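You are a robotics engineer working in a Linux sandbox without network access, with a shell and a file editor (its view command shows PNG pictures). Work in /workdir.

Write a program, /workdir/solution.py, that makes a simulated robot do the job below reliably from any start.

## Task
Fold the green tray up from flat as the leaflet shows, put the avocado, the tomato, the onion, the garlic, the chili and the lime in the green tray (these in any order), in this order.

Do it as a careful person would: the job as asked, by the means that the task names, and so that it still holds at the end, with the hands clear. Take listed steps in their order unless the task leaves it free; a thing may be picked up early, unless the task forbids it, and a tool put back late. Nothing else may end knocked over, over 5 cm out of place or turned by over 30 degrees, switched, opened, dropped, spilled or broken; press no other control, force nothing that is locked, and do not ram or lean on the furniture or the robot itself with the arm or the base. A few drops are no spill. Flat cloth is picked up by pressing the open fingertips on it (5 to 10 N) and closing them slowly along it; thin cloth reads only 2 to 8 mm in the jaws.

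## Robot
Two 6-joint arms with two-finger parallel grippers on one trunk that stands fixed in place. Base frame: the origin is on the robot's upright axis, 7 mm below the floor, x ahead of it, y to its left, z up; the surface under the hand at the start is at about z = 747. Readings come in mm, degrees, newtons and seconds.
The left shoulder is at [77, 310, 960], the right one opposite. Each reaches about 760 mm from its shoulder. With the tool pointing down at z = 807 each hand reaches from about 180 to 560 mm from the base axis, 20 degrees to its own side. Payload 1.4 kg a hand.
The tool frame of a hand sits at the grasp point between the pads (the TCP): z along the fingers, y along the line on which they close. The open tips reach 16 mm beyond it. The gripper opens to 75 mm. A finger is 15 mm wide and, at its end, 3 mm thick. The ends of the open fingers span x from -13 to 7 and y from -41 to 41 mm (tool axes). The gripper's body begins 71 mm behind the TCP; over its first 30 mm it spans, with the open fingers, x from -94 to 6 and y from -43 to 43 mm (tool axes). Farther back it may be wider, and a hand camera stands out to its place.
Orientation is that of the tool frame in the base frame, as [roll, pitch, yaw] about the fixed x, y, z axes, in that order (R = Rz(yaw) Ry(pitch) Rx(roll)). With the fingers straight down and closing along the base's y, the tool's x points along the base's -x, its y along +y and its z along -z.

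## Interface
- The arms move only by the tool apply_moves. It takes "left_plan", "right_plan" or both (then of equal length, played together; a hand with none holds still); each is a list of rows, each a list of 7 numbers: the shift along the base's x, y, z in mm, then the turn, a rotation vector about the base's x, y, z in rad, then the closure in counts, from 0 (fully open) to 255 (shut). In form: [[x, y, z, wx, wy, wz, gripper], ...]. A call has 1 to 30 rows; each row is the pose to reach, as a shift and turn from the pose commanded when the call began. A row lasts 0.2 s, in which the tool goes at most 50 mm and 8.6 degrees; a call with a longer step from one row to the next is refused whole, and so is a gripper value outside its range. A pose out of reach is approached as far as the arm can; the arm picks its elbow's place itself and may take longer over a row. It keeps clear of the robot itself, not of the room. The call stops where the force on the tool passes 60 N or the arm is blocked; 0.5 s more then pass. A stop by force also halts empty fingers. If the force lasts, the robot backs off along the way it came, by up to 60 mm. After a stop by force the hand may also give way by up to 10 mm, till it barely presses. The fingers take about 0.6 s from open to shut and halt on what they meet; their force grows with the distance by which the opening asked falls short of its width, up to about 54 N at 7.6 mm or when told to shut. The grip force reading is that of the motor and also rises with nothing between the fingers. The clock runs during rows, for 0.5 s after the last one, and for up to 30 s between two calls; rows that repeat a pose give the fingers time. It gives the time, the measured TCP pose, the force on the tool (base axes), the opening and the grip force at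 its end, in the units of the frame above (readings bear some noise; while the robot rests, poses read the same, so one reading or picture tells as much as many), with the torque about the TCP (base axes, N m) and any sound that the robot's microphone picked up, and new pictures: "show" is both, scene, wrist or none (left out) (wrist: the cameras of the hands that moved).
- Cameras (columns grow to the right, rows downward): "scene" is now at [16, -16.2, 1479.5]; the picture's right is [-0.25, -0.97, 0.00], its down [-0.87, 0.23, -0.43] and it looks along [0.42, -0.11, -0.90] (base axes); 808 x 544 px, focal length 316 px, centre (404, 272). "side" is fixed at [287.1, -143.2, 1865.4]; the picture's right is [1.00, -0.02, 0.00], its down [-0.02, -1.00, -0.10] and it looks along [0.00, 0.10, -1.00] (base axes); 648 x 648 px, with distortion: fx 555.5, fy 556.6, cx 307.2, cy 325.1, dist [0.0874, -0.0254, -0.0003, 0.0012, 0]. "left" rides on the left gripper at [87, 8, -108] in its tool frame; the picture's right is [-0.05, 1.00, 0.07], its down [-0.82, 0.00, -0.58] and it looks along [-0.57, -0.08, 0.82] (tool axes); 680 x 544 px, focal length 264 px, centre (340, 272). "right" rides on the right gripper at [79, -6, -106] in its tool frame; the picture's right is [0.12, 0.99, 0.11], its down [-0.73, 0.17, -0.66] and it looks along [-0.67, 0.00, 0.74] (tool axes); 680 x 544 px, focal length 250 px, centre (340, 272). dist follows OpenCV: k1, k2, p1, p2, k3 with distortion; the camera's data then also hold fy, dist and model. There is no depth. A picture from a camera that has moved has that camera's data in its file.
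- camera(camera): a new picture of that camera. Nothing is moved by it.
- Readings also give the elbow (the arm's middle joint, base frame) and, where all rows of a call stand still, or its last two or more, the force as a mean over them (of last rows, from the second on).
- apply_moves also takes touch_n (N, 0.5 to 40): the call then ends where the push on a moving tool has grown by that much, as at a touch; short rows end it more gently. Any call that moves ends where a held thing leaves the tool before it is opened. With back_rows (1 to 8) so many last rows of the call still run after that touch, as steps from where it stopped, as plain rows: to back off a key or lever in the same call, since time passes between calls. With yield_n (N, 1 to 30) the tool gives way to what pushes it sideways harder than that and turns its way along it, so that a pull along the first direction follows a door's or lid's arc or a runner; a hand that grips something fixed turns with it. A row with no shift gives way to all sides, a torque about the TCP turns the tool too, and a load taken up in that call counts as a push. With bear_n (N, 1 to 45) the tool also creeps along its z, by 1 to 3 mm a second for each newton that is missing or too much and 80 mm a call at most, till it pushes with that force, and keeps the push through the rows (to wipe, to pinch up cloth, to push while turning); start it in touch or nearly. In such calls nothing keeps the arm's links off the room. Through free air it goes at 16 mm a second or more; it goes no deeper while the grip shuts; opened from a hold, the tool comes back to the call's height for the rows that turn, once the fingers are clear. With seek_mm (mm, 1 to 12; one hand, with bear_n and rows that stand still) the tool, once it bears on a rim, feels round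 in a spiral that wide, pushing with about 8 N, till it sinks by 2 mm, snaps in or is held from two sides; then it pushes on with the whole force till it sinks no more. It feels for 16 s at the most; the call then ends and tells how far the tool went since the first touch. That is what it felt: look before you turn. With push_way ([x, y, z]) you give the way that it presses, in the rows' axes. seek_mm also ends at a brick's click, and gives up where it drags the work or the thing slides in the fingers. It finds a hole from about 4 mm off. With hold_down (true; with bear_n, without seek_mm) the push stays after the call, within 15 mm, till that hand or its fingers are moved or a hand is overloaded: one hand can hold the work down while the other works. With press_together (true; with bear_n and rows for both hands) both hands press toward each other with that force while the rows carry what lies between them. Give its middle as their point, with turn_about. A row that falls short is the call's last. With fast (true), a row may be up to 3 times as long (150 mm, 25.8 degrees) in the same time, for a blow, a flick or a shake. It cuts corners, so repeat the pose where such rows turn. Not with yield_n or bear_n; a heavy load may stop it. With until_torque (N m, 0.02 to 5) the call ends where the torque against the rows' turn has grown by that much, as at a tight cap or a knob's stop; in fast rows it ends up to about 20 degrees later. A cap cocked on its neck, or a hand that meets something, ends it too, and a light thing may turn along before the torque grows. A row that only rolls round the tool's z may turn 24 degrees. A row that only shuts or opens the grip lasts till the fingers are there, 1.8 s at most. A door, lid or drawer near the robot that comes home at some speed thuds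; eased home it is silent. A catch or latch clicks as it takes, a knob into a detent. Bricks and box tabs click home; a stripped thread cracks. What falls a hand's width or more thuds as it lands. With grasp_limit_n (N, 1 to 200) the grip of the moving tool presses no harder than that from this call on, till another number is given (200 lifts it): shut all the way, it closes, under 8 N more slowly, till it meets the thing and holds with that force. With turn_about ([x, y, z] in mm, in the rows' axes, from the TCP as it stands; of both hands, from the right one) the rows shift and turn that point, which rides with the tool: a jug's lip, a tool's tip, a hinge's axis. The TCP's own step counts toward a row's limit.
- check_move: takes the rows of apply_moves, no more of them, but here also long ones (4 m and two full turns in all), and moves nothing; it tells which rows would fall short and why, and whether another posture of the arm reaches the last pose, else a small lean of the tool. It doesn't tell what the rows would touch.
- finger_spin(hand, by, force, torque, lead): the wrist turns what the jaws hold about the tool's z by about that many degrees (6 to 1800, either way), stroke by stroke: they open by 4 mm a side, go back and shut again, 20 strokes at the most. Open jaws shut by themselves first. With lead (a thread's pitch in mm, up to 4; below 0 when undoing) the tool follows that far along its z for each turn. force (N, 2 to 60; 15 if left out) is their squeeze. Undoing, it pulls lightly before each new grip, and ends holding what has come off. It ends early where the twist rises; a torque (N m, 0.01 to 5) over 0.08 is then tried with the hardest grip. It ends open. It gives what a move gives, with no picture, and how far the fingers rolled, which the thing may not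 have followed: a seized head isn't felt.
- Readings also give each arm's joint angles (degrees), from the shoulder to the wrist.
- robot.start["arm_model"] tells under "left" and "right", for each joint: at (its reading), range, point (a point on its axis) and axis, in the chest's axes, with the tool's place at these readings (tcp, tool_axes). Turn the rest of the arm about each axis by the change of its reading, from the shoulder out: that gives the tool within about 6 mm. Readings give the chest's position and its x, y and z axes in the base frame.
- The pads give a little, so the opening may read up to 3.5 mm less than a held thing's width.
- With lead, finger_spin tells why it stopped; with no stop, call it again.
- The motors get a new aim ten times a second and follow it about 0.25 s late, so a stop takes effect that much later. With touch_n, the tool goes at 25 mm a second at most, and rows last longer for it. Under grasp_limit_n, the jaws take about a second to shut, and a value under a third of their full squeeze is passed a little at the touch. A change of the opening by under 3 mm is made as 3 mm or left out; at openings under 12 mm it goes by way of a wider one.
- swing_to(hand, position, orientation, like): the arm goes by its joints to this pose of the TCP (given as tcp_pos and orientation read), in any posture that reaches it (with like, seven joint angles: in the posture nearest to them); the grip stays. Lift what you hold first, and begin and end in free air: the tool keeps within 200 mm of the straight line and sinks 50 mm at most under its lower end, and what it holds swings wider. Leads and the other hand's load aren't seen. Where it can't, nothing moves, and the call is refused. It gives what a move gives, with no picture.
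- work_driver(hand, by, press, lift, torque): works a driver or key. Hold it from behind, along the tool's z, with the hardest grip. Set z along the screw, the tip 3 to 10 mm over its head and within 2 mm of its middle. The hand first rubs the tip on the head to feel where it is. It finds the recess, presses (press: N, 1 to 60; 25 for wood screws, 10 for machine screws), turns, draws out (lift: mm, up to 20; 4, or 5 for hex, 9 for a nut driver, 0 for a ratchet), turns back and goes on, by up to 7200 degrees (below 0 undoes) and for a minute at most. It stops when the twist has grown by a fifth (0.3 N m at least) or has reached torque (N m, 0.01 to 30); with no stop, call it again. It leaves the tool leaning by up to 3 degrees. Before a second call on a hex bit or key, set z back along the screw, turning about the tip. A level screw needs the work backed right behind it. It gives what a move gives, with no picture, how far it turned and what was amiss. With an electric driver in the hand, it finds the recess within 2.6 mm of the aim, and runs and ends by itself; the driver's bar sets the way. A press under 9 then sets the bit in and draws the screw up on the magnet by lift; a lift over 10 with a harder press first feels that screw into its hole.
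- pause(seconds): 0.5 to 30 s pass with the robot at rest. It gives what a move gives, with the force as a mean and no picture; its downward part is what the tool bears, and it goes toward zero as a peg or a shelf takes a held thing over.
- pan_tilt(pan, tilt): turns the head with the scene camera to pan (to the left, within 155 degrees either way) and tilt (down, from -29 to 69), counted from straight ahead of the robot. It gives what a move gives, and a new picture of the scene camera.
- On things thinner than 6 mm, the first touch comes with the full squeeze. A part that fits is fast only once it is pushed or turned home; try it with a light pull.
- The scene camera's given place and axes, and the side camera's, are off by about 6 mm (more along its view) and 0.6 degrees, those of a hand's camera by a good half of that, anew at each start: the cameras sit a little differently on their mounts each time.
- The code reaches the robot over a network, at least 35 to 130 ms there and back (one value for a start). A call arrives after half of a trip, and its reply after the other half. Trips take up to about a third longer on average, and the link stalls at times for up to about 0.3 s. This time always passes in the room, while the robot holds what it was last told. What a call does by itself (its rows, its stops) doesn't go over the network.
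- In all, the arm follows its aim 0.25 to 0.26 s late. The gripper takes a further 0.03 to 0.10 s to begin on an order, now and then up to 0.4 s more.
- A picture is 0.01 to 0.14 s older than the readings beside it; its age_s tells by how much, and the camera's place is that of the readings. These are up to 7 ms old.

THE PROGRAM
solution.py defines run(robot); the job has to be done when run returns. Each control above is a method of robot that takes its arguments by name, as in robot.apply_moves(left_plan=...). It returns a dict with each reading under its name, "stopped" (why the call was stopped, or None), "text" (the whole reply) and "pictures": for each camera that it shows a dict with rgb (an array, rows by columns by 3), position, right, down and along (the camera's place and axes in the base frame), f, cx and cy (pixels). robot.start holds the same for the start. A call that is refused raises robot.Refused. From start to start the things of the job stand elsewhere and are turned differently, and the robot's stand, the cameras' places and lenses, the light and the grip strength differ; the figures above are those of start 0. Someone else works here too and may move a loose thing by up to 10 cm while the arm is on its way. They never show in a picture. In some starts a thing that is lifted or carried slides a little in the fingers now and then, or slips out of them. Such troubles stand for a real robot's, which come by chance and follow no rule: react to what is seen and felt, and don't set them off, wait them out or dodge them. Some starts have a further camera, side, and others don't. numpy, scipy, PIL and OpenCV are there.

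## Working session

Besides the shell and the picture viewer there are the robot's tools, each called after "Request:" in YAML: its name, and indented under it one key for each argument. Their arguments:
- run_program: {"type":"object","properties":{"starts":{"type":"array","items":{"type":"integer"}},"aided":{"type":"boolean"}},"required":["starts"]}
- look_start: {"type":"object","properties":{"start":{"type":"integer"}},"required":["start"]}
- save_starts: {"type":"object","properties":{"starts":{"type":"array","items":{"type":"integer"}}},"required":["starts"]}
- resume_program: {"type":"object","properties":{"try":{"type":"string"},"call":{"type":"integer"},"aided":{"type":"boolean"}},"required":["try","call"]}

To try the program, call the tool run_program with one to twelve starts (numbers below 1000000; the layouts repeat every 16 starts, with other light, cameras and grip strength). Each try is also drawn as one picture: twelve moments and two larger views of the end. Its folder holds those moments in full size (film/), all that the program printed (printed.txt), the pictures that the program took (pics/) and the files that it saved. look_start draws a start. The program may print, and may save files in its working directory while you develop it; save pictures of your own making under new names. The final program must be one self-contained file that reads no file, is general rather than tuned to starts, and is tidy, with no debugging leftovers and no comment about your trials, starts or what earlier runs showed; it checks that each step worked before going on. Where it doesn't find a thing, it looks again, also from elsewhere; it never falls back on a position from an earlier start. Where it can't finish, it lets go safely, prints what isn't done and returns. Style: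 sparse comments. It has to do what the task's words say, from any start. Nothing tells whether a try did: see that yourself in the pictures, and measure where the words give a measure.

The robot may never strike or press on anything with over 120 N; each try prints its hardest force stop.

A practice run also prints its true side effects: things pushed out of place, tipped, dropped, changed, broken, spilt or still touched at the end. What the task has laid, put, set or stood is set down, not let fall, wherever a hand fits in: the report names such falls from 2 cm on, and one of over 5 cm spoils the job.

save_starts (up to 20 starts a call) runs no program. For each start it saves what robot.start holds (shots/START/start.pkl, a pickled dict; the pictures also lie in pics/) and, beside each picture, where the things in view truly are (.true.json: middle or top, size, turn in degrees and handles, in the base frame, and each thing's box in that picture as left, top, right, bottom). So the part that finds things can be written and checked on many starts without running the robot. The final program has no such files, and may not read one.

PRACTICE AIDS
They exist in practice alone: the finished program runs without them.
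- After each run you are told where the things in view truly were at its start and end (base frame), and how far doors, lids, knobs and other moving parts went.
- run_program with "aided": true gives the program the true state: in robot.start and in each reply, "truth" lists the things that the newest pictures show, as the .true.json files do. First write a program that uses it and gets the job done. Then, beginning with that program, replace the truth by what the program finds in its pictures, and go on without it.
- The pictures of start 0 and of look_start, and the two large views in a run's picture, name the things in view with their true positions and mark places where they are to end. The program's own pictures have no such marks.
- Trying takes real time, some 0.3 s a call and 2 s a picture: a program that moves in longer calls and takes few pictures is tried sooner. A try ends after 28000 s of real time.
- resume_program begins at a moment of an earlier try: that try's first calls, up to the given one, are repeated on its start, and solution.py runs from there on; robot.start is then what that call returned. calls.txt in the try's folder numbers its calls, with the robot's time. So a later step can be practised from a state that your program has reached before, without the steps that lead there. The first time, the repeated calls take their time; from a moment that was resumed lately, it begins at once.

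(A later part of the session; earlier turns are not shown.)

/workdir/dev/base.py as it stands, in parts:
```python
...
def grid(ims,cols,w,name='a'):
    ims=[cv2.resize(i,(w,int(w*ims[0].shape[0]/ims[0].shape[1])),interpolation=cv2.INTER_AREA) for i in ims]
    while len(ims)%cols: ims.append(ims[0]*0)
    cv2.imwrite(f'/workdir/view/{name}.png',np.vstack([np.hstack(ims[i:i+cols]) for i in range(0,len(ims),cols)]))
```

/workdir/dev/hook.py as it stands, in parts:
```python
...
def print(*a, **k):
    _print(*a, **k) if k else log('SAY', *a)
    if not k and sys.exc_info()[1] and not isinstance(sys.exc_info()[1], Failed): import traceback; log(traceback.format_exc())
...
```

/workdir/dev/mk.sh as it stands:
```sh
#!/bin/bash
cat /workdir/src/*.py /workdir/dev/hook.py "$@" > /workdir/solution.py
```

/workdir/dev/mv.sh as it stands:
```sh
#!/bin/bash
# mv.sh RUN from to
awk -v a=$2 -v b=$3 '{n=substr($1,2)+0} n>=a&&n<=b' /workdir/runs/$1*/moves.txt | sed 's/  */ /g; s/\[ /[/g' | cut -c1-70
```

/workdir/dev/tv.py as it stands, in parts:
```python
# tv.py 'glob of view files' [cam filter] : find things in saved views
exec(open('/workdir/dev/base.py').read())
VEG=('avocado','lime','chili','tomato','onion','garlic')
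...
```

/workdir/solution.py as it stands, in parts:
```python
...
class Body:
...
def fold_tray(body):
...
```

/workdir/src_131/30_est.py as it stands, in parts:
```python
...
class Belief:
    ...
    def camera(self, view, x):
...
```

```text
truly, at the start (base frame, mm): green tray middle [453.0, -19.0, 737.0], turned 67.0 degrees; avocado middle [601.0, 372.0, 764.0], turned 5.0 degrees; green tray inside top [449.0, -17.0, 739.0], turned 67.0 degrees; tomato middle [575.0, -273.0, 756.0], turned -47.0 degrees; onion middle [377.0, -303.0, 761.0], turned -3.0 degrees; garlic middle [545.0, -384.0, 757.0], turned -143.0 degrees; chili middle [432.0, 322.0, 746.0], turned 115.0 degrees; lime middle [529.0, 518.0, 758.0], turned -32.0 degrees; green tray right back ear middle [414.0, 180.0, 737.0], turned to 0.0 degrees (shut 90.0, open 0.0); green tray back wall middle [348.0, 25.0, 737.0], turned to 0.0 degrees (shut 90.0, open 0.0); green tray right outer wall middle [514.0, 129.0, 737.0], turned to 0.0 degrees (shut 90.0, open 0.0); green tray right wall top middle [525.0, 157.0, 737.0], turned to 0.0 degrees (shut 90.0, open 0.0); green tray right inner wall middle [537.0, 184.0, 737.0], turned to 0.0 degrees (shut 90.0, open 0.0); green tray right front ear middle [621.0, 95.0, 737.0], turned to 0.0 degrees (shut 90.0, open 0.0); green tray front wall middle [557.0, -62.0, 737.0], turned to 0.0 degrees (shut 90.0, open 0.0); green tray left back ear middle [285.0, -132.0, 737.0], turned to 0.0 degrees (shut 90.0, open 0.0)
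truly, at the end (base frame, mm): green tray middle [386.0, -6.0, 737.0], turned 83.0 degrees; avocado middle [361.0, 59.0, 767.0], turned -39.0 degrees; green tray inside top [382.0, -5.0, 739.0], turned 83.0 degrees; tomato middle [345.0, -84.0, 759.0], turned 67.0 degrees; onion middle [414.0, -18.0, 764.0], turned 80.0 degrees; garlic middle [418.0, -78.0, 760.0], turned -130.0 degrees; chili middle [436.0, 63.0, 749.0], turned 84.0 degrees; lime middle [339.0, -5.0, 761.0], turned -16.0 degrees; green tray left wall top middle [370.0, -135.0, 790.0], turned to 89.8 degrees (shut 90.0, open 0.0); green tray left outer wall middle [370.0, -138.0, 764.0], turned to 89.5 degrees (shut 90.0, open 0.0); green tray left back ear middle [323.0, -129.0, 763.0], turned to 89.7 degrees (shut 90.0, open 0.0); green tray left inner wall middle [371.0, -131.0, 764.0], turned to 89.4 degrees (shut 90.0, open 0.0); green tray left front ear middle [417.0, -141.0, 763.0], turned to 89.7 degrees (shut 90.0, open 0.0); green tray right back ear middle [354.0, 129.0, 763.0], turned to 89.7 degrees (shut 90.0, open 0.0); green tray right wall top middle [401.0, 124.0, 790.0], turned to 90.6 degrees (shut 90.0, open 0.0); green tray right outer wall middle [402.0, 127.0, 764.0], turned to 89.5 degrees (shut 90.0, open 0.0)
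truly, parts that move: green tray right back ear turns from 90 (shut) to 0 (open) degrees: 0 at the start, -11.6 to 153.8 on the way, 89.7 at the end; green tray back wall turns from 90 (shut) to 0 (open) degrees: 0 at the start, -0.2 to 140.2 on the way, 89.4 at the end; green tray right outer wall turns from 90 (shut) to 0 (open) degrees: 0 at the start, 0 to 91.3 on the way, 89.5 at the end; green tray right wall top turns from 90 (shut) to 0 (open) degrees: 0 at the start, 0 to 98 on the way, 90.6 at the end; green tray right inner wall turns from 90 (shut) to 0 (open) degrees: 0 at the start, 0 to 111.6 on the way, 88.6 at the end; green tray right front ear turns from 90 (shut) to 0 (open) degrees: 0 at the start, -9.8 to 156.6 on the way, 89.7 at the end; green tray front wall turns from 90 (shut) to 0 (open) degrees: 0 at the start, 0 to 144.5 on the way, 89.4 at the end; green tray left back ear turns from 90 (shut) to 0 (open) degrees: 0 at the start, -1 to 154.4 on the way, 89.7 at the end
Beginning a step anew: the tabs of the left end did not click home.
The tray is folded and packed.

start 186: the program ran to its end; ended at 921 s after 493 calls; force stops 0; side effects: none; picture: runs/131_start186/film.png
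truly, at the start (base frame, mm): green tray middle [402.0, 30.0, 750.0], turned 86.0 degrees; avocado middle [606.0, 376.0, 776.0], turned -167.0 degrees; green tray inside top [398.0, 30.0, 751.0], turned 86.0 degrees; tomato middle [584.0, -265.0, 771.0], turned -143.0 degrees; onion middle [479.0, -236.0, 776.0], turned -64.0 degrees; garlic middle [785.0, -288.0, 770.0], turned -114.0 degrees; chili middle [340.0, 423.0, 759.0], turned 67.0 degrees; lime middle [604.0, 471.0, 769.0], turned 18.0 degrees; green tray left inner wall middle [387.0, -189.0, 750.0], turned to 0.0 degrees (shut 90.0, open 0.0); green tray left wall top middle [389.0, -160.0, 750.0], turned to 0.0 degrees (shut 90.0, open 0.0); green tray right back ear middle [302.0, 206.0, 750.0], turned to 0.0 degrees (shut 90.0, open 0.0); green tray left back ear middle [279.0, -132.0, 750.0], turned to 0.0 degrees (shut 90.0, open 0.0); green tray right inner wall middle [417.0, 248.0, 750.0], turned to 0.0 degrees (shut 90.0, open 0.0); green tray left outer wall middle [391.0, -130.0, 750.0], turned to 0.0 degrees (shut 90.0, open 0.0); green tray right wall top middle [415.0, 219.0, 750.0], turned to 0.0 degrees (shut 90.0, open 0.0); green tray right outer wall middle [413.0, 189.0, 750.0], turned to 0.0 degrees (shut 90.0, open 0.0)
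truly, at the end (base frame, mm): green tray middle [374.0, 59.0, 750.0], turned 91.0 degrees; avocado middle [320.0, 125.0, 779.0], turned 124.0 degrees; green tray inside top [370.0, 59.0, 751.0], turned 91.0 degrees; tomato middle [347.0, -31.0, 774.0], turned -57.0 degrees; onion middle [418.0, -7.0, 779.0], turned -61.0 degrees; garlic middle [316.0, 35.0, 776.0], turned -114.0 degrees; chili middle [407.0, 145.0, 762.0], turned 4.0 degrees; lime middle [405.0, 97.0, 772.0], turned -7.0 degrees; green tray right wall top middle [371.0, 189.0, 803.0], turned to 90.5 degrees (shut 90.0, open 0.0); green tray right back ear middle [324.0, 188.0, 776.0], turned to 89.7 degrees (shut 90.0, open 0.0); green tray right outer wall middle [371.0, 193.0, 777.0], turned to 89.5 degrees (shut 90.0, open 0.0); green tray right inner wall middle [371.0, 186.0, 777.0], turned to 88.7 degrees (shut 90.0, open 0.0); green tray right front ear middle [419.0, 190.0, 776.0], turned to 89.7 degrees (shut 90.0, open 0.0); green tray left wall top middle [378.0, -71.0, 803.0], turned to 89.4 degrees (shut 90.0, open 0.0); green tray left back ear middle [330.0, -72.0, 776.0], turned to 89.7 degrees (shut 90.0, open 0.0); green tray left outer wall middle [378.0, -74.0, 777.0], turned to 89.5 degrees (shut 90.0, open 0.0)
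truly, parts that move: green tray left inner wall turns from 90 (shut) to 0 (open) degrees: 0 at the start, 0 to 109.7 on the way, 89.8 at the end; green tray left wall top turns from 90 (shut) to 0 (open) degrees: 0 at the start, 0 to 98.8 on the way, 89.4 at the end; green tray right back ear turns from 90 (shut) to 0 (open) degrees: 0 at the start, -16.9 to 154.7 on the way, 89.7 at the end; green tray left back ear turns from 90 (shut) to 0 (open) degrees: 0 at the start, -16.9 to 153.2 on the way, 89.7 at the end; green tray right inner wall turns from 90 (shut) to 0 (open) degrees: 0 at the start, 0 to 110.4 on the way, 88.7 at the end; green tray left outer wall turns from 90 (shut) to 0 (open) degrees: 0 at the start, 0 to 90.5 on the way, 89.5 at the end; green tray right wall top turns from 90 (shut) to 0 (open) degrees: 0 at the start, 0 to 98.6 on the way, 90.5 at the end; green tray right outer wall turns from 90 (shut) to 0 (open) degrees: 0 at the start, 0 to 92.3 on the way, 89.5 at the end
The tray is folded and packed.

start 188: the program ran to its end; ended at 982 s after 509 calls; force stops 0; side effects: none; picture: runs/131_start188/film.png
truly, at the start (base frame, mm): green tray middle [407.0, -23.0, 739.0], turned -117.0 degrees; avocado middle [616.0, 276.0, 762.0], turned 5.0 degrees; green tray inside top [410.0, -25.0, 740.0], turned -117.0 degrees; tomato middle [511.0, -301.0, 759.0], turned -95.0 degrees; onion middle [229.0, -385.0, 764.0], turned -151.0 degrees; garlic middle [401.0, -374.0, 759.0], turned -16.0 degrees; chili middle [698.0, 407.0, 747.0], turned -62.0 degrees; lime middle [447.0, 395.0, 759.0], turned -55.0 degrees; green tray right outer wall middle [334.0, -165.0, 739.0], turned to 0.0 degrees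 (shut 90.0, open 0.0); green tray right wall top middle [320.0, -192.0, 739.0], turned to 0.0 degrees (shut 90.0, open 0.0); green tray right front ear middle [230.0, -123.0, 739.0], turned to 0.0 degrees (shut 90.0, open 0.0); green tray right inner wall middle [307.0, -218.0, 739.0], turned to 0.0 degrees (shut 90.0, open 0.0); green tray right back ear middle [429.0, -224.0, 739.0], turned to 0.0 degrees (shut 90.0, open 0.0); green tray front wall middle [306.0, 29.0, 739.0], turned to 0.0 degrees (shut 90.0, open 0.0); green tray back wall middle [507.0, -74.0, 739.0], turned to 0.0 degrees (shut 90.0, open 0.0); green tray left outer wall middle [480.0, 120.0, 739.0], turned to 0.0 degrees (shut 90.0, open 0.0)
truly, at the end (base frame, mm): green tray middle [377.0, -44.0, 739.0], turned -92.0 degrees; avocado middle [349.0, 27.0, 765.0], turned -94.0 degrees; green tray inside top [381.0, -44.0, 740.0], turned -92.0 degrees; tomato middle [341.0, -126.0, 762.0], turned -7.0 degrees; onion middle [341.0, -50.0, 767.0], turned -28.0 degrees; garlic middle [408.0, -112.0, 762.0], turned -5.0 degrees; chili middle [433.0, -28.0, 750.0], turned -118.0 degrees; lime middle [416.0, 35.0, 762.0], turned -109.0 degrees; green tray right wall top middle [374.0, -175.0, 792.0], turned to 89.3 degrees (shut 90.0, open 0.0); green tray right front ear middle [326.0, -173.0, 764.0], turned to 89.7 degrees (shut 90.0, open 0.0); green tray right outer wall middle [374.0, -178.0, 765.0], turned to 89.5 degrees (shut 90.0, open 0.0); green tray right inner wall middle [374.0, -171.0, 766.0], turned to 89.9 degrees (shut 90.0, open 0.0); green tray right back ear middle [421.0, -176.0, 764.0], turned to 89.7 degrees (shut 90.0, open 0.0); green tray left wall top middle [381.0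, 86.0, 792.0], turned to 90.7 degrees (shut 90.0, open 0.0); green tray left front ear middle [333.0, 87.0, 764.0], turned to 89.7 degrees (shut 90.0, open 0.0); green tray left outer wall middle [381.0, 89.0, 765.0], turned to 89.5 degrees (shut 90.0, open 0.0)
truly, parts that move: green tray right outer wall turns from 90 (shut) to 0 (open) degrees: 0 at the start, 0 to 90.5 on the way, 89.5 at the end; green tray right wall top turns from 90 (shut) to 0 (open) degrees: 0 at the start, 0 to 98.3 on the way, 89.3 at the end; green tray right front ear turns from 90 (shut) to 0 (open) degrees: 0 at the start, -9.6 to 153 on the way, 89.7 at the end; green tray right inner wall turns from 90 (shut) to 0 (open) degrees: 0 at the start, 0 to 109.1 on the way, 89.9 at the end; green tray right back ear turns from 90 (shut) to 0 (open) degrees: 0 at the start, -18.1 to 157 on the way, 89.7 at the end; green tray front wall turns from 90 (shut) to 0 (open) degrees: 0 at the start, 0 to 139.3 on the way, 89.4 at the end; green tray back wall turns from 90 (shut) to 0 (open) degrees: 0 at the start, 0 to 142.6 on the way, 89.4 at the end; green tray left outer wall turns from 90 (shut) to 0 (open) degrees: 0 at the start, 0 to 92.4 on the way, 89.5 at the end
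The tray is folded and packed.
```

```bash
cd /workdir && python3 - <<'E'
exec(open('dev/base.py').read())
ims=[]
for r in sorted(glob.glob('runs/131_*')):
    im=cv2.imread(sorted(glob.glob(r+'/film/*.png'))[-1]); h,w=im.shape[:2]; im=im[int(h*.08):int(h*.68),int(w*.2):int(w*.8)].copy()
    cv2.putText(im,r[-3:],(5,25),0,.8,(255,255,255),2); ims.append(im)
grid(ims,4,350)
E
head -3 runs/131_start181/calls.txt | cut -c1-200; grep -n -i "limit at\|stop" runs/131_start181/calls.txt | cut -c1-160 | head; cat dev/pg.py; grep -n "click" runs/131_start185/calls.txt | cut -c1-120 | head
```

```text
1 2.1 s apply_moves
2 3.1 s apply_moves
3 4.4 s pan_tilt
# pg.py RUN from to [cols] : the program's pictures between two call numbers
import sys,glob,cv2,numpy as np
run=glob.glob('/workdir/runs/'+sys.argv[1])[0]; a,b=map(int,sys.argv[2:4]); cols=int(sys.argv[4]) if len(sys.argv)>4 else 4
calls=[int(l.split()[0]) for l in open(run+'/calls.txt') if l.split()[-1] in('camera','pan_tilt')]
fs=sorted(f for f in glob.glob(run+'/pics/*.png') if not f.split('/')[-1].startswith('000')); assert len(fs)==len(calls),(len(fs),len(calls))
ims=[]
for n,f in zip(calls,fs):
    if a<=n<=b and (n+1 not in calls or 'scene' not in f):
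        im=cv2.resize((255*(cv2.imread(f)/255.)**.7).astype(np.uint8),(1400//cols,1120//cols),interpolation=cv2.INTER_AREA); cv2.putText(im,'%d %s'%(n,f.split('_')[-1][0]),(4,20),0,.7,(0,0,255),2); ims.append(im)
while len(ims)%cols: ims.append(ims[0]*0)
cv2.imwrite('/workdir/view/a.png',np.vstack([np.hstack(ims[i:i+cols]) for i in range(0,len(ims),cols)])); print(len(ims))
```

View /workdir/view/a.png

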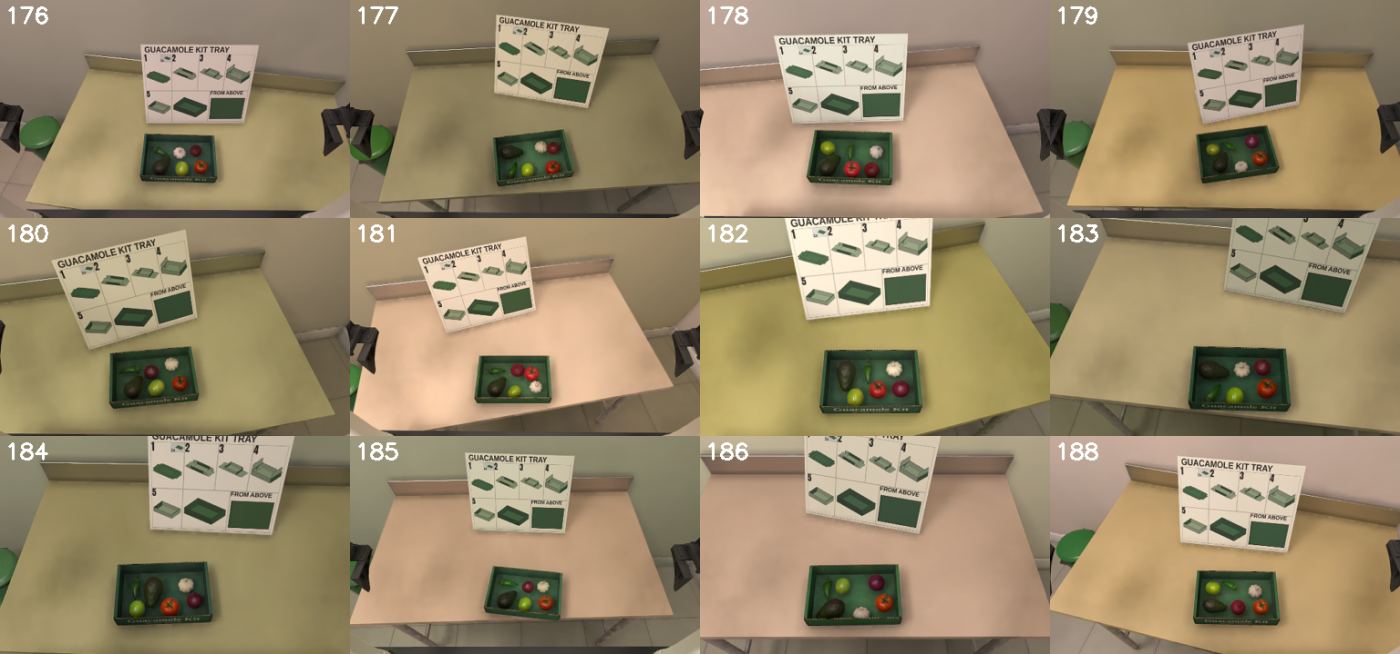

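```bash
cd /workdir && python3 - <<'E'
import glob
for run in ('runs/131_start181','runs/131_start185','runs/131_start176'):
    calls=[int(l.split()[0]) for l in open(run+'/calls.txt') if l.split()[-1] in('camera','pan_tilt')]
    fs=sorted(f for f in glob.glob(run+'/pics/*.png') if not f.split('/')[-1].startswith('000'))
    print(run,len(calls),len(fs),' '.join('%d%s'%(n,f.split('_')[-1][0]) for n,f in zip(calls,fs) if n<(450 if '185' in run else 370)))
E
python3 dev/pg.py 131_start185 255 385 6
```

```text
runs/131_start181 100 100 3s 4s 6l 8l 10l 12l 14l 16l 18l 22r 24r 26r 28r 30r 32r 34r 37s 38s 41l 48r 56l 57r 62s 63s 65r 72l 83l 86l 94l 102l 109s 110s 113l 122r 129l 130r 135s 136s 138r 145l 156l 164l 170r 176l 185l 194l 199l 205r 214r 223r 226r 238r 243r 250l 262l 264l 288l 299l 304l 310r 320l 326r 347r 357r 363s 364s 367l 369l
runs/131_start185 108 108 3s 4s 6l 8l 10l 12l 14l 16l 18l 22r 24r 26r 28r 30r 32r 34r 37s 38s 41l 48r 56l 57r 62s 63s 65l 72r 83r 91r 98s 99s 102l 109r 116l 117r 122s 123s 125r 132l 143l 151l 157r 163l 172l 181l 186l 192r 201r 210r 213r 225r 230r 237l 249l 251l 270l 279l 296l 305l 322l 331l 348l 357l 363r 369l 386l 396l 401l 407r 426r 436r 442s 443s 446l 448l
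runs/131_start176 98 98 3s 4s 6l 8l 10l 12l 14l 16l 18l 22r 24r 26r 28r 30r 32r 34r 37s 38s 41l 50r 57l 58r 63s 64s 66l 73r 84r 92r 99s 100s 103l 110r 117l 118r 123s 124s 126l 133r 144r 152r 157r 163l 172l 181l 186l 192r 201r 210r 213r 225r 230r 237l 249l 251l 272l 282l 287l 293r 314r 324r 330s 331s 334l 336l 341l 349l 358s 359s 362l 364l 368l
12
```

View /workdir/view/a.png

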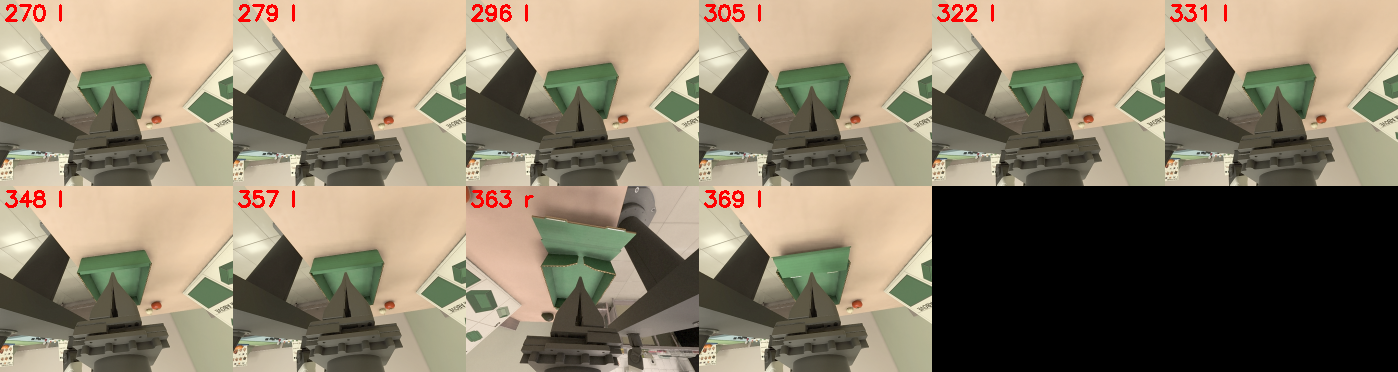

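```bash
cd /workdir && cmp solution.py runs/131_start176/solution.py && cat > dev/e50.py <<'E'
def run(robot):
    body = Body(robot)
    fold_tray(body)
E
dev/mk.sh dev/e50.py; python3 dev/pg.py 131_start181 60 104 4; sed -n '73,87p;304,312p' runs/131_start181/calls.txt | tr '\n' ';'
```

```text
8
73 116.4 s apply_moves;74 117.6 s apply_moves;75 120.9 s apply_moves;76 122.9 s apply_moves;77 124.6 s apply_moves;78 126.0 s apply_moves;79 131.7 s apply_moves;80 134.7 s apply_moves;81 135.8 s apply_moves;82 137.2 s apply_moves;83 137.3 s camera;84 139.2 s apply_moves;85 140.3 s apply_moves;86 140.4 s camera;87 141.3 s apply_moves;304 551.8 s camera;305 553.2 s apply_moves;306 554.5 s apply_moves;307 555.7 s apply_moves;308 557.3 s apply_moves;309 560.4 s apply_moves;310 560.5 s camera;311 563.9 s apply_moves;312 570.6 s apply_moves;
```

View /workdir/view/a.png

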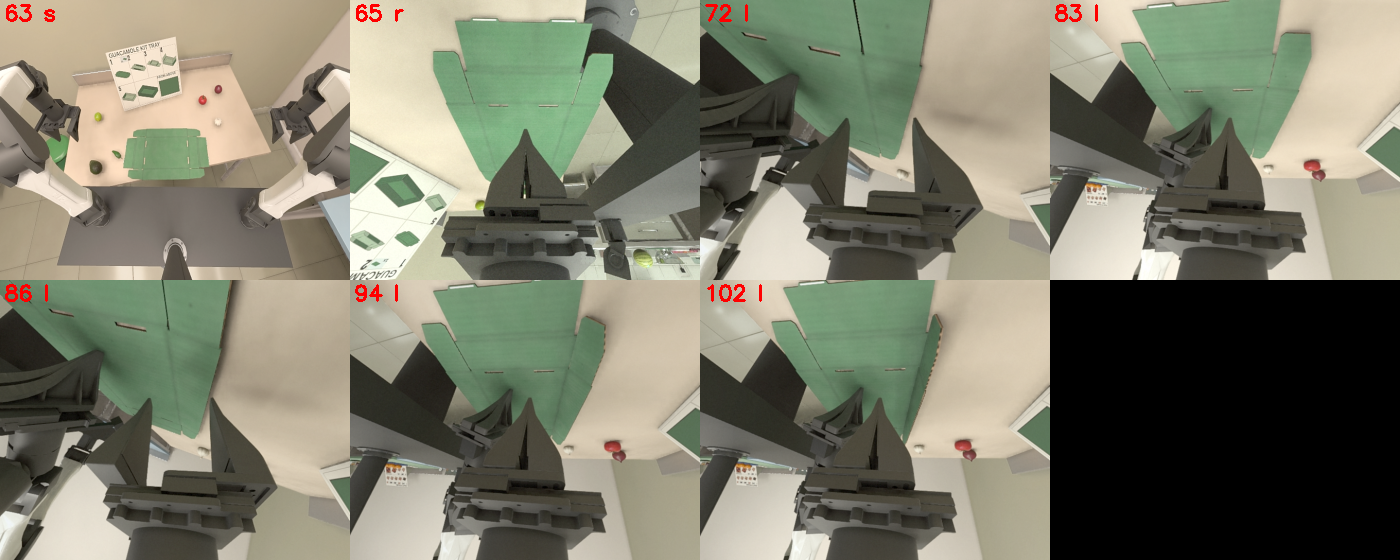

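Request:
run_program:
  starts: [181,185]
  aided: true

```text
start 181: the program ran to its end; ended at 613 s after 336 calls; force stops 0; side effects: kit tray is still touched; picture: runs/132_start181/film.png
truly, at the start (base frame, mm): green tray middle [444.0, 46.0, 738.0], turned 75.0 degrees; avocado middle [274.0, 443.0, 765.0], turned 54.0 degrees; green tray inside top [440.0, 47.0, 740.0], turned 75.0 degrees; tomato middle [691.0, -188.0, 757.0], turned -44.0 degrees; onion middle [778.0, -310.0, 765.0], turned 145.0 degrees; garlic middle [543.0, -276.0, 759.0], turned -124.0 degrees; chili middle [344.0, 343.0, 748.0], turned -121.0 degrees; lime middle [560.0, 506.0, 758.0], turned 15.0 degrees; green tray right back ear middle [379.0, 237.0, 738.0], turned to 0.0 degrees (shut 90.0, open 0.0); green tray right outer wall middle [484.0, 200.0, 738.0], turned to 0.0 degrees (shut 90.0, open 0.0); green tray right wall top middle [492.0, 229.0, 738.0], turned to 0.0 degrees (shut 90.0, open 0.0); green tray right inner wall middle [499.0, 258.0, 738.0], turned to 0.0 degrees (shut 90.0, open 0.0); green tray back wall middle [334.0, 74.0, 738.0], turned to 0.0 degrees (shut 90.0, open 0.0); green tray right front ear middle [595.0, 181.0, 738.0], turned to 0.0 degrees (shut 90.0, open 0.0); green tray left inner wall middle [389.0, -167.0, 738.0], turned to 0.0 degrees (shut 90.0, open 0.0); green tray front wall middle [553.0, 17.0, 738.0], turned to 0.0 degrees (shut 90.0, open 0.0)
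truly, at the end (base frame, mm): green tray middle [379.0, 50.0, 738.0], turned 91.0 degrees; avocado middle [274.0, 443.0, 765.0], turned 54.0 degrees; green tray inside top [375.0, 50.0, 740.0], turned 91.0 degrees; tomato middle [691.0, -188.0, 757.0], turned -44.0 degrees; onion middle [778.0, -310.0, 765.0], turned 145.0 degrees; garlic middle [543.0, -276.0, 759.0], turned -124.0 degrees; chili middle [344.0, 343.0, 748.0], turned -121.0 degrees; lime middle [560.0, 506.0, 758.0], turned 15.0 degrees; green tray right inner wall middle [377.0, 176.0, 765.0], turned to 89.9 degrees (shut 90.0, open 0.0); green tray right outer wall middle [377.0, 183.0, 765.0], turned to 89.5 degrees (shut 90.0, open 0.0); green tray right wall top middle [377.0, 180.0, 792.0], turned to 89.4 degrees (shut 90.0, open 0.0); green tray right back ear middle [329.0, 179.0, 764.0], turned to 89.7 degrees (shut 90.0, open 0.0); green tray right front ear middle [424.0, 181.0, 764.0], turned to 89.7 degrees (shut 90.0, open 0.0); green tray left wall top middle [382.0, -81.0, 792.0], turned to 90.4 degrees (shut 90.0, open 0.0); green tray left outer wall middle [382.0, -84.0, 765.0], turned to 89.5 degrees (shut 90.0, open 0.0); green tray left inner wall middle [382.0, -77.0, 765.0], turned to 88.8 degrees (shut 90.0, open 0.0)
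truly, parts that move: green tray right back ear turns from 90 (shut) to 0 (open) degrees: 0 at the start, -10.2 to 152.9 on the way, 89.7 at the end; green tray right outer wall turns from 90 (shut) to 0 (open) degrees: 0 at the start, 0 to 95.4 on the way, 89.5 at the end; green tray right wall top turns from 90 (shut) to 0 (open) degrees: 0 at the start, 0 to 99.2 on the way, 89.4 at the end; green tray right inner wall turns from 90 (shut) to 0 (open) degrees: 0 at the start, 0 to 109.9 on the way, 89.9 at the end; green tray back wall turns from 90 (shut) to 0 (open) degrees: 0 at the start, 0 to 139.6 on the way, 87.2 at the end; green tray right front ear turns from 90 (shut) to 0 (open) degrees: 0 at the start, -13.6 to 155.7 on the way, 89.7 at the end; green tray left inner wall turns from 90 (shut) to 0 (open) degrees: 0 at the start, 0 to 109.3 on the way, 88.8 at the end; green tray front wall turns from 90 (shut) to 0 (open) degrees: 0 at the start, 0 to 141.2 on the way, 87.7 at the end

start 185: the program ran to its end; ended at 596 s after 322 calls; force stops 0; side effects: kit tray is still touched; picture: runs/132_start185/film.png
truly, at the start (base frame, mm): green tray middle [453.0, -19.0, 737.0], turned 67.0 degrees; avocado middle [601.0, 372.0, 764.0], turned 5.0 degrees; green tray inside top [449.0, -17.0, 739.0], turned 67.0 degrees; tomato middle [575.0, -273.0, 756.0], turned -47.0 degrees; onion middle [377.0, -303.0, 761.0], turned -3.0 degrees; garlic middle [545.0, -384.0, 757.0], turned -143.0 degrees; chili middle [432.0, 322.0, 746.0], turned 115.0 degrees; lime middle [529.0, 518.0, 758.0], turned -32.0 degrees; green tray right back ear middle [414.0, 180.0, 737.0], turned to 0.0 degrees (shut 90.0, open 0.0);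 green tray back wall middle [348.0, 25.0, 737.0], turned to 0.0 degrees (shut 90.0, open 0.0); green tray right outer wall middle [514.0, 129.0, 737.0], turned to 0.0 degrees (shut 90.0, open 0.0); green tray right wall top middle [525.0, 157.0, 737.0], turned to 0.0 degrees (shut 90.0, open 0.0); green tray right inner wall middle [537.0, 184.0, 737.0], turned to 0.0 degrees (shut 90.0, open 0.0); green tray right front ear middle [621.0, 95.0, 737.0], turned to 0.0 degrees (shut 90.0, open 0.0); green tray front wall middle [557.0, -62.0, 737.0], turned to 0.0 degrees (shut 90.0, open 0.0); green tray left back ear middle [285.0, -132.0, 737.0], turned to 0.0 degrees (shut 90.0, open 0.0)
truly, at the end (base frame, mm): green tray middle [387.0, 12.0, 737.0], turned 84.0 degrees; avocado middle [601.0, 372.0, 764.0], turned 5.0 degrees; green tray inside top [383.0, 12.0, 739.0], turned 84.0 degrees; tomato middle [575.0, -273.0, 756.0], turned -47.0 degrees; onion middle [377.0, -303.0, 761.0], turned -3.0 degrees; garlic middle [545.0, -384.0, 757.0], turned -143.0 degrees; chili middle [432.0, 322.0, 746.0], turned 115.0 degrees; lime middle [529.0, 518.0, 758.0], turned -32.0 degrees; green tray right inner wall middle [400.0, 137.0, 764.0], turned to 85.2 degrees (shut 90.0, open 0.0); green tray right outer wall middle [401.0, 144.0, 764.0], turned to 89.5 degrees (shut 90.0, open 0.0); green tray right wall top middle [401.0, 141.0, 790.0], turned to 94.0 degrees (shut 90.0, open 0.0); green tray right back ear middle [354.0, 146.0, 763.0], turned to 89.7 degrees (shut 90.0, open 0.0); green tray right front ear middle [448.0, 136.0, 763.0], turned to 89.7 degrees (shut 90.0, open 0.0); green tray left wall top middle [372.0, -118.0, 790.0], turned to 90.2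 degrees (shut 90.0, open 0.0); green tray left outer wall middle [372.0, -121.0, 764.0], turned to 89.5 degrees (shut 90.0, open 0.0); green tray left inner wall middle [373.0, -114.0, 764.0], turned to 89.0 degrees (shut 90.0, open 0.0)
truly, parts that move: green tray right back ear turns from 90 (shut) to 0 (open) degrees: 0 at the start, -14.2 to 156 on the way, 89.7 at the end; green tray back wall turns from 90 (shut) to 0 (open) degrees: 0 at the start, -0.2 to 141.5 on the way, 87.3 at the end; green tray right outer wall turns from 90 (shut) to 0 (open) degrees: 0 at the start, 0 to 91.1 on the way, 89.5 at the end; green tray right wall top turns from 90 (shut) to 0 (open) degrees: 0 at the start, 0 to 98.3 on the way, 94 at the end; green tray right inner wall turns from 90 (shut) to 0 (open) degrees: 0 at the start, 0 to 110.6 on the way, 85.2 at the end; green tray right front ear turns from 90 (shut) to 0 (open) degrees: 0 at the start, -10.3 to 155.6 on the way, 89.7 at the end; green tray front wall turns from 90 (shut) to 0 (open) degrees: 0 at the start, 0 to 144.8 on the way, 87.7 at the end; green tray left back ear turns from 90 (shut) to 0 (open) degrees: 0 at the start, -0.9 to 154.5 on the way, 89.7 at the end
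```

```bash
cd /workdir && sed -n '311,320p' runs/131_start181/calls.txt | tr '\n' ';'; echo; grep -h "close_end\|click\|held" runs/132_start185/log.txt runs/132_start181/log.txt | cut -c1-150; dev/mv.sh 132_start185 252 284 | grep " l " | grep "lock\|press" | cut -d' ' -f1,4- | tr '\n' ';'; cat > solution.py <<'E'
def run(robot):
    print(' | '.join(l for l in robot.start['text'].splitlines() if not l.startswith(('chest', 'head')) and 'joints allow' not in l))
    print([(t['name'][11:], t['now']) for t in robot.camera(camera='scene')['truth'] if 'now' in t])
E
```

```text
311 563.9 s apply_moves;312 570.6 s apply_moves;313 573.9 s apply_moves;314 575.0 s apply_moves;315 576.0 s apply_moves;316 578.7 s apply_moves;317 580.2 s apply_moves;318 583.2 s apply_moves;319 586.2 s apply_moves;320 586.4 s camera;
#253 close_end l ok B82 lb81 Lo27(28) Lt-2(1) Li7(1) F82 lf82(82) T[387  11 741  -6] tip[  0 169 110] w0 F[2 0 0]
  #267 heard: click, click
#272 close_end l ok B88 lb90 Lo89(90) Lt90(80) Li90(99) F89 lf90(90) T[388   8 740  -6] tip[ -2 172 109] w0 F[-2  0 -1]
#282 close_end l ok Lt90(94) Li90(85) T[387   7 740  -6] tip[ -2 171 110] w0 F[ 4 -1  0]
#293 close_end r ok B88 rb81 F89 rf82 Ro27(27) Rt-8(1) Ri13(1) T[386   8 740  -6] tip[  -3 -172  110] w0 F[-2 -2  0]
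  #307 heard: click, click
#312 close_end r ok B89 rb90 F90 rf90 Ro89(90) Rt90(80) Ri90(99) T[387  12 740  -6] tip[  -1 -175  110] w0 F[1 0 0]
#322 close_end r ok Rt90(90) Ri90(89) T[386  14 740  -6] tip[   0 -173  111] w0 F[2 0 0]
#264 close_end l ok B80 lb82(82) Lo27 Lt-4(1) Li7(1) F80 lf81(80) T[374  43 742   1] tip[  0 170 110] w0 F[ 2 -1  0]
  #281 heard: click, click
#286 close_end l ok B88 lb90(90) Lo89(90) Lt90(80) Li90(99) F89 lf90 T[375  42 742   1] tip[  1 171 110] w0 F[ 0 -1 -1]
#296 close_end l ok Lt90(89) Li90(90) T[374  41 742   1] tip[  1 172 109] w0 F[ 2 -1  0]
#307 close_end r ok B88 rb82 F89 rf81 Ro27(26) Rt-13(1) Ri17(1) T[375  42 742   1] tip[  -2 -171  110] w0 F[-2 -1  0]
#326 close_end r ok B88 rb90 F89 rf90 Ro89(90) Rt90(76) Ri90(103) T[376  46 742   1] tip[  -1 -174  109] w0 F[1 1 0]
  #330 heard: click, click
#336 close_end r ok Rt90(90) Ri90(89) T[375  48 742   1] tip[   1 -173  110] w0 F[3 2 0]
#264 [-4 129 13] w8.3 g58 [-6 2 4];#266 [0 130 13] w9.0 g12 [-3 1 0];#268 [1 130 9] w9.1 g12 [0 -1 3];#269 [0 130 9] w40.2 g0 [1 -1 0];#273 [-1 169 109] w0.0 g43 [0 0 -2];#274 [-1 129 80] w0.0 g43 [-4 1 0];#275 [-1 128 61] w0.0 g43 [-2 0 1];#276 [-2 126 57] w0.0 g43 [-1 1 17];#277 [-2 127 57] w0.0 g43 [-2 -2 26];#278 [-1 129 57] w0.0 g43 [1 0 -1];
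```

Request:
resume_program:
  try: "131_start181"
  call: 313
  aided: true

```text
start 181: the program ran to its end; ended at 574 s after 1 calls; force stops 1, the hardest at 60 N; side effects: kit tray is still touched; kit tray left inner is still touched; picture: runs/133_start181/film.png
truly, at the start (base frame, mm): green tray middle [444.0, 46.0, 738.0], turned 75.0 degrees; avocado middle [274.0, 443.0, 765.0], turned 54.0 degrees; green tray inside top [440.0, 47.0, 740.0], turned 75.0 degrees; tomato middle [691.0, -188.0, 757.0], turned -44.0 degrees; onion middle [778.0, -310.0, 765.0], turned 145.0 degrees; garlic middle [543.0, -276.0, 759.0], turned -124.0 degrees; chili middle [344.0, 343.0, 748.0], turned -121.0 degrees; lime middle [560.0, 506.0, 758.0], turned 15.0 degrees; green tray right back ear middle [379.0, 237.0, 738.0], turned to 0.0 degrees (shut 90.0, open 0.0); green tray right outer wall middle [484.0, 200.0, 738.0], turned to 0.0 degrees (shut 90.0, open 0.0); green tray right wall top middle [492.0, 229.0, 738.0], turned to 0.0 degrees (shut 90.0, open 0.0); green tray right inner wall middle [499.0, 258.0, 738.0], turned to 0.0 degrees (shut 90.0, open 0.0); green tray back wall middle [334.0, 74.0, 738.0], turned to 0.0 degrees (shut 90.0, open 0.0); green tray right front ear middle [595.0, 181.0, 738.0], turned to 0.0 degrees (shut 90.0, open 0.0); green tray left inner wall middle [389.0, -167.0, 738.0], turned to 0.0 degrees (shut 90.0, open 0.0); green tray front wall middle [553.0, 17.0, 738.0], turned to 0.0 degrees (shut 90.0, open 0.0)
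truly, at the end (base frame, mm): green tray middle [381.0, 43.0, 738.0], turned 91.0 degrees; avocado middle [274.0, 443.0, 765.0], turned 54.0 degrees; green tray inside top [377.0, 43.0, 740.0], turned 91.0 degrees; tomato middle [691.0, -188.0, 757.0], turned -44.0 degrees; onion middle [778.0, -310.0, 765.0], turned 145.0 degrees; garlic middle [543.0, -276.0, 759.0], turned -124.0 degrees; chili middle [344.0, 343.0, 748.0], turned -121.0 degrees; lime middle [560.0, 506.0, 758.0], turned 15.0 degrees; green tray left inner wall middle [382.0, -68.0, 816.0], turned to 10.1 degrees (shut 90.0, open 0.0); green tray right inner wall middle [379.0, 170.0, 765.0], turned to 88.0 degrees (shut 90.0, open 0.0); green tray left wall top middle [383.0, -87.0, 795.0], turned to 32.1 degrees (shut 90.0, open 0.0); green tray right outer wall middle [379.0, 177.0, 765.0], turned to 89.5 degrees (shut 90.0, open 0.0); green tray right wall top middle [379.0, 174.0, 791.0], turned to 91.2 degrees (shut 90.0, open 0.0); green tray right back ear middle [330.0, 173.0, 766.0], turned to 89.7 degrees (shut 90.0, open 0.0); green tray right front ear middle [428.0, 174.0, 766.0], turned to 89.7 degrees (shut 90.0, open 0.0); green tray left outer wall middle [383.0, -90.0, 765.0], turned to 90.5 degrees (shut 90.0, open 0.0)
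truly, parts that move: green tray right back ear turns from 90 (shut) to 0 (open) degrees: 0 at the start, -11 to 153.4 on the way, 89.7 at the end; green tray right outer wall turns from 90 (shut) to 0 (open) degrees: 0 at the start, 0 to 95.7 on the way, 89.5 at the end; green tray right wall top turns from 90 (shut) to 0 (open) degrees: 0 at the start, 0 to 99.6 on the way, 91.2 at the end; green tray right inner wall turns from 90 (shut) to 0 (open) degrees: 0 at the start, 0 to 109.7 on the way, 88 at the end; green tray back wall turns from 90 (shut) to 0 (open) degrees: 0 at the start, 0 to 139.9 on the way, 87.2 at the end; green tray right front ear turns from 90 (shut) to 0 (open) degrees: 0 at the start, -14.1 to 156.4 on the way, 89.7 at the end; green tray left inner wall turns from 90 (shut) to 0 (open) degrees: 0 at the start, 0 to 10.1 on the way, 10.1 at the end; green tray front wall turns from 90 (shut) to 0 (open) degrees: 0 at the start, 0 to 141.4 on the way, 87.7 at the end
time_s: 573.9 | left_tcp_pos: [376.1, 118.4, 763.3] | left_orientation: [176.0, 28.9, 88.4] | left_wrist_force: [1.2, -0.5, 4.6] | left_moment: [-0.01, 0.05, 0.03] | left_grip_width: 0.0 | left_gripper_force: 0.0 | left_joint angles: [24.5, 29.2, 0.0, 123.2, 11.5, 65.4, -62.5] | left_elbow: [195.0, 237.9, 1190.1] | right_tcp_pos: [383.8, -99.7, 834.7] | right_orientation: [-177.4, -0.3, 178.0] | right_wrist_force: [1.3, -0.7, 3.3] | right_moment: [0.04, 0.0, 0.01] | right_grip_width: 58.1 | right_gripper_force: 0.0 | right_joint angles: [29.2, 39.6, 0.0, 84.7, 57.2, 92.1, 31.2] | right_elbow: [223.9, -208.0, 1162.9] | stops so far: 1, the hardest at 60 N | stopped in row 14 (left hand): the force on the tool passed its limit at 60 N (the readings are from after the stop); the commanded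 pose is now the measured one
[('left inner wall', 10.1), ('right inner wall', 88.0), ('left wall top', 32.1), ('right outer wall', 89.5), ('right wall top', 91.2), ('right back ear', 89.7), ('right front ear', 89.7), ('left outer wall', 90.5)]
```

```bash
cd /workdir && cat src/*.py > solution.py && cmp solution.py runs/131_start176/solution.py && echo SAME && wc solution.py && python3 -c "import ast;ast.parse(open('solution.py').read());print('ok')" && grep -n "open(\|truth\|imwrite\|pickle\|np.save\|np.load" solution.py; grep -n "#" solution.py | head -80
```

```text
SAME
 1914 12044 93665 solution.py
ok
24:# ---------------------------------------------------------------- geometry
95:# ---------------------------------------------------------------- arms
98:SERVO_GIVE = np.array([.16, .14, .17, 4., 4.1, 6.])  # degrees per N m
106:LENS = Solid(np.vstack([12 * BALL, box([-85], (-12, 12), (-30, -55))]))  # with its bracket, from the camera's place
169:# ---------------------------------------------------------------- the card
170:# Tray frame: x towards the back wall, y along the tray to the left, z up from the table.
254:# ---------------------------------------------------------------- seeing the tray
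269:        channels = np.float32([[1, 0, 0], [-1, -1, 1], [0, 1, 0]])  # redness, blueness, brightness
359:    ARM = {'left': np.arange(22, 40), 'right': np.arange(40, 58)}  # joint offsets, joint flex, camera mount
580:# ---------------------------------------------------------------- moving
791:# ---------------------------------------------------------------- the table and the things on it
793:# Longest radius, half width, height over width; redness and blueness beside the card's, brightness beside the table's.
797:# Length of the blunt end over that of the thin end, slope of the axis, distance from the widest place to the best hold.
799:DECK_HIDES = 210.  # up to this x the robot's own deck hides the table from the head
968:        plump = cv2.dilate(cv2.erode(ribbed, disc(26)), disc(14))  # rid of the edges that run behind it
1084:# ---------------------------------------------------------------- laying the blank ready
1203:        for share in np.linspace(1, 0, 10):  # the wrists lag under the drag and catch up as the press eases
1226:# ---------------------------------------------------------------- folding
1228:# How a panel is pried up. Rows: its angle, the hand's roll, the opening, the push inwards and upwards.
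1354:    def rolled(angle):  # the tip has to lead: a push on the ear's top would dig its foot into the card
1394:    for limit in (9, 10, 12, 16):  # the sweep drives the ears under the flap; easing off lets them spring back
1418:        for angle in (6, -6, 0):  # rocking lets the inner wall creep along the pad
1553:# ---------------------------------------------------------------- packing
1556:PAD = np.array([-6, 0, -4.])  # the middle of the pads
1557:CARRY = 104.  # height of a carried thing's middle
1560:DECK = Solid(box((-200, 180), (-440, 440), (700, 826)))  # the plate that carries the arms
1562:Hold = namedtuple('Hold', 'cost at R point width')  # at: a point of the thing; point: where that lies in the hand
1706:            if touching and self.thing.doubt > known.doubt + .45:  # the hand's shadow spoils the outline
1812:        squared = turn(np.cross(axis, unit(axis * [1, 0, 1])) / RAD * (self.name in TAPERED))  # by the jaws
```

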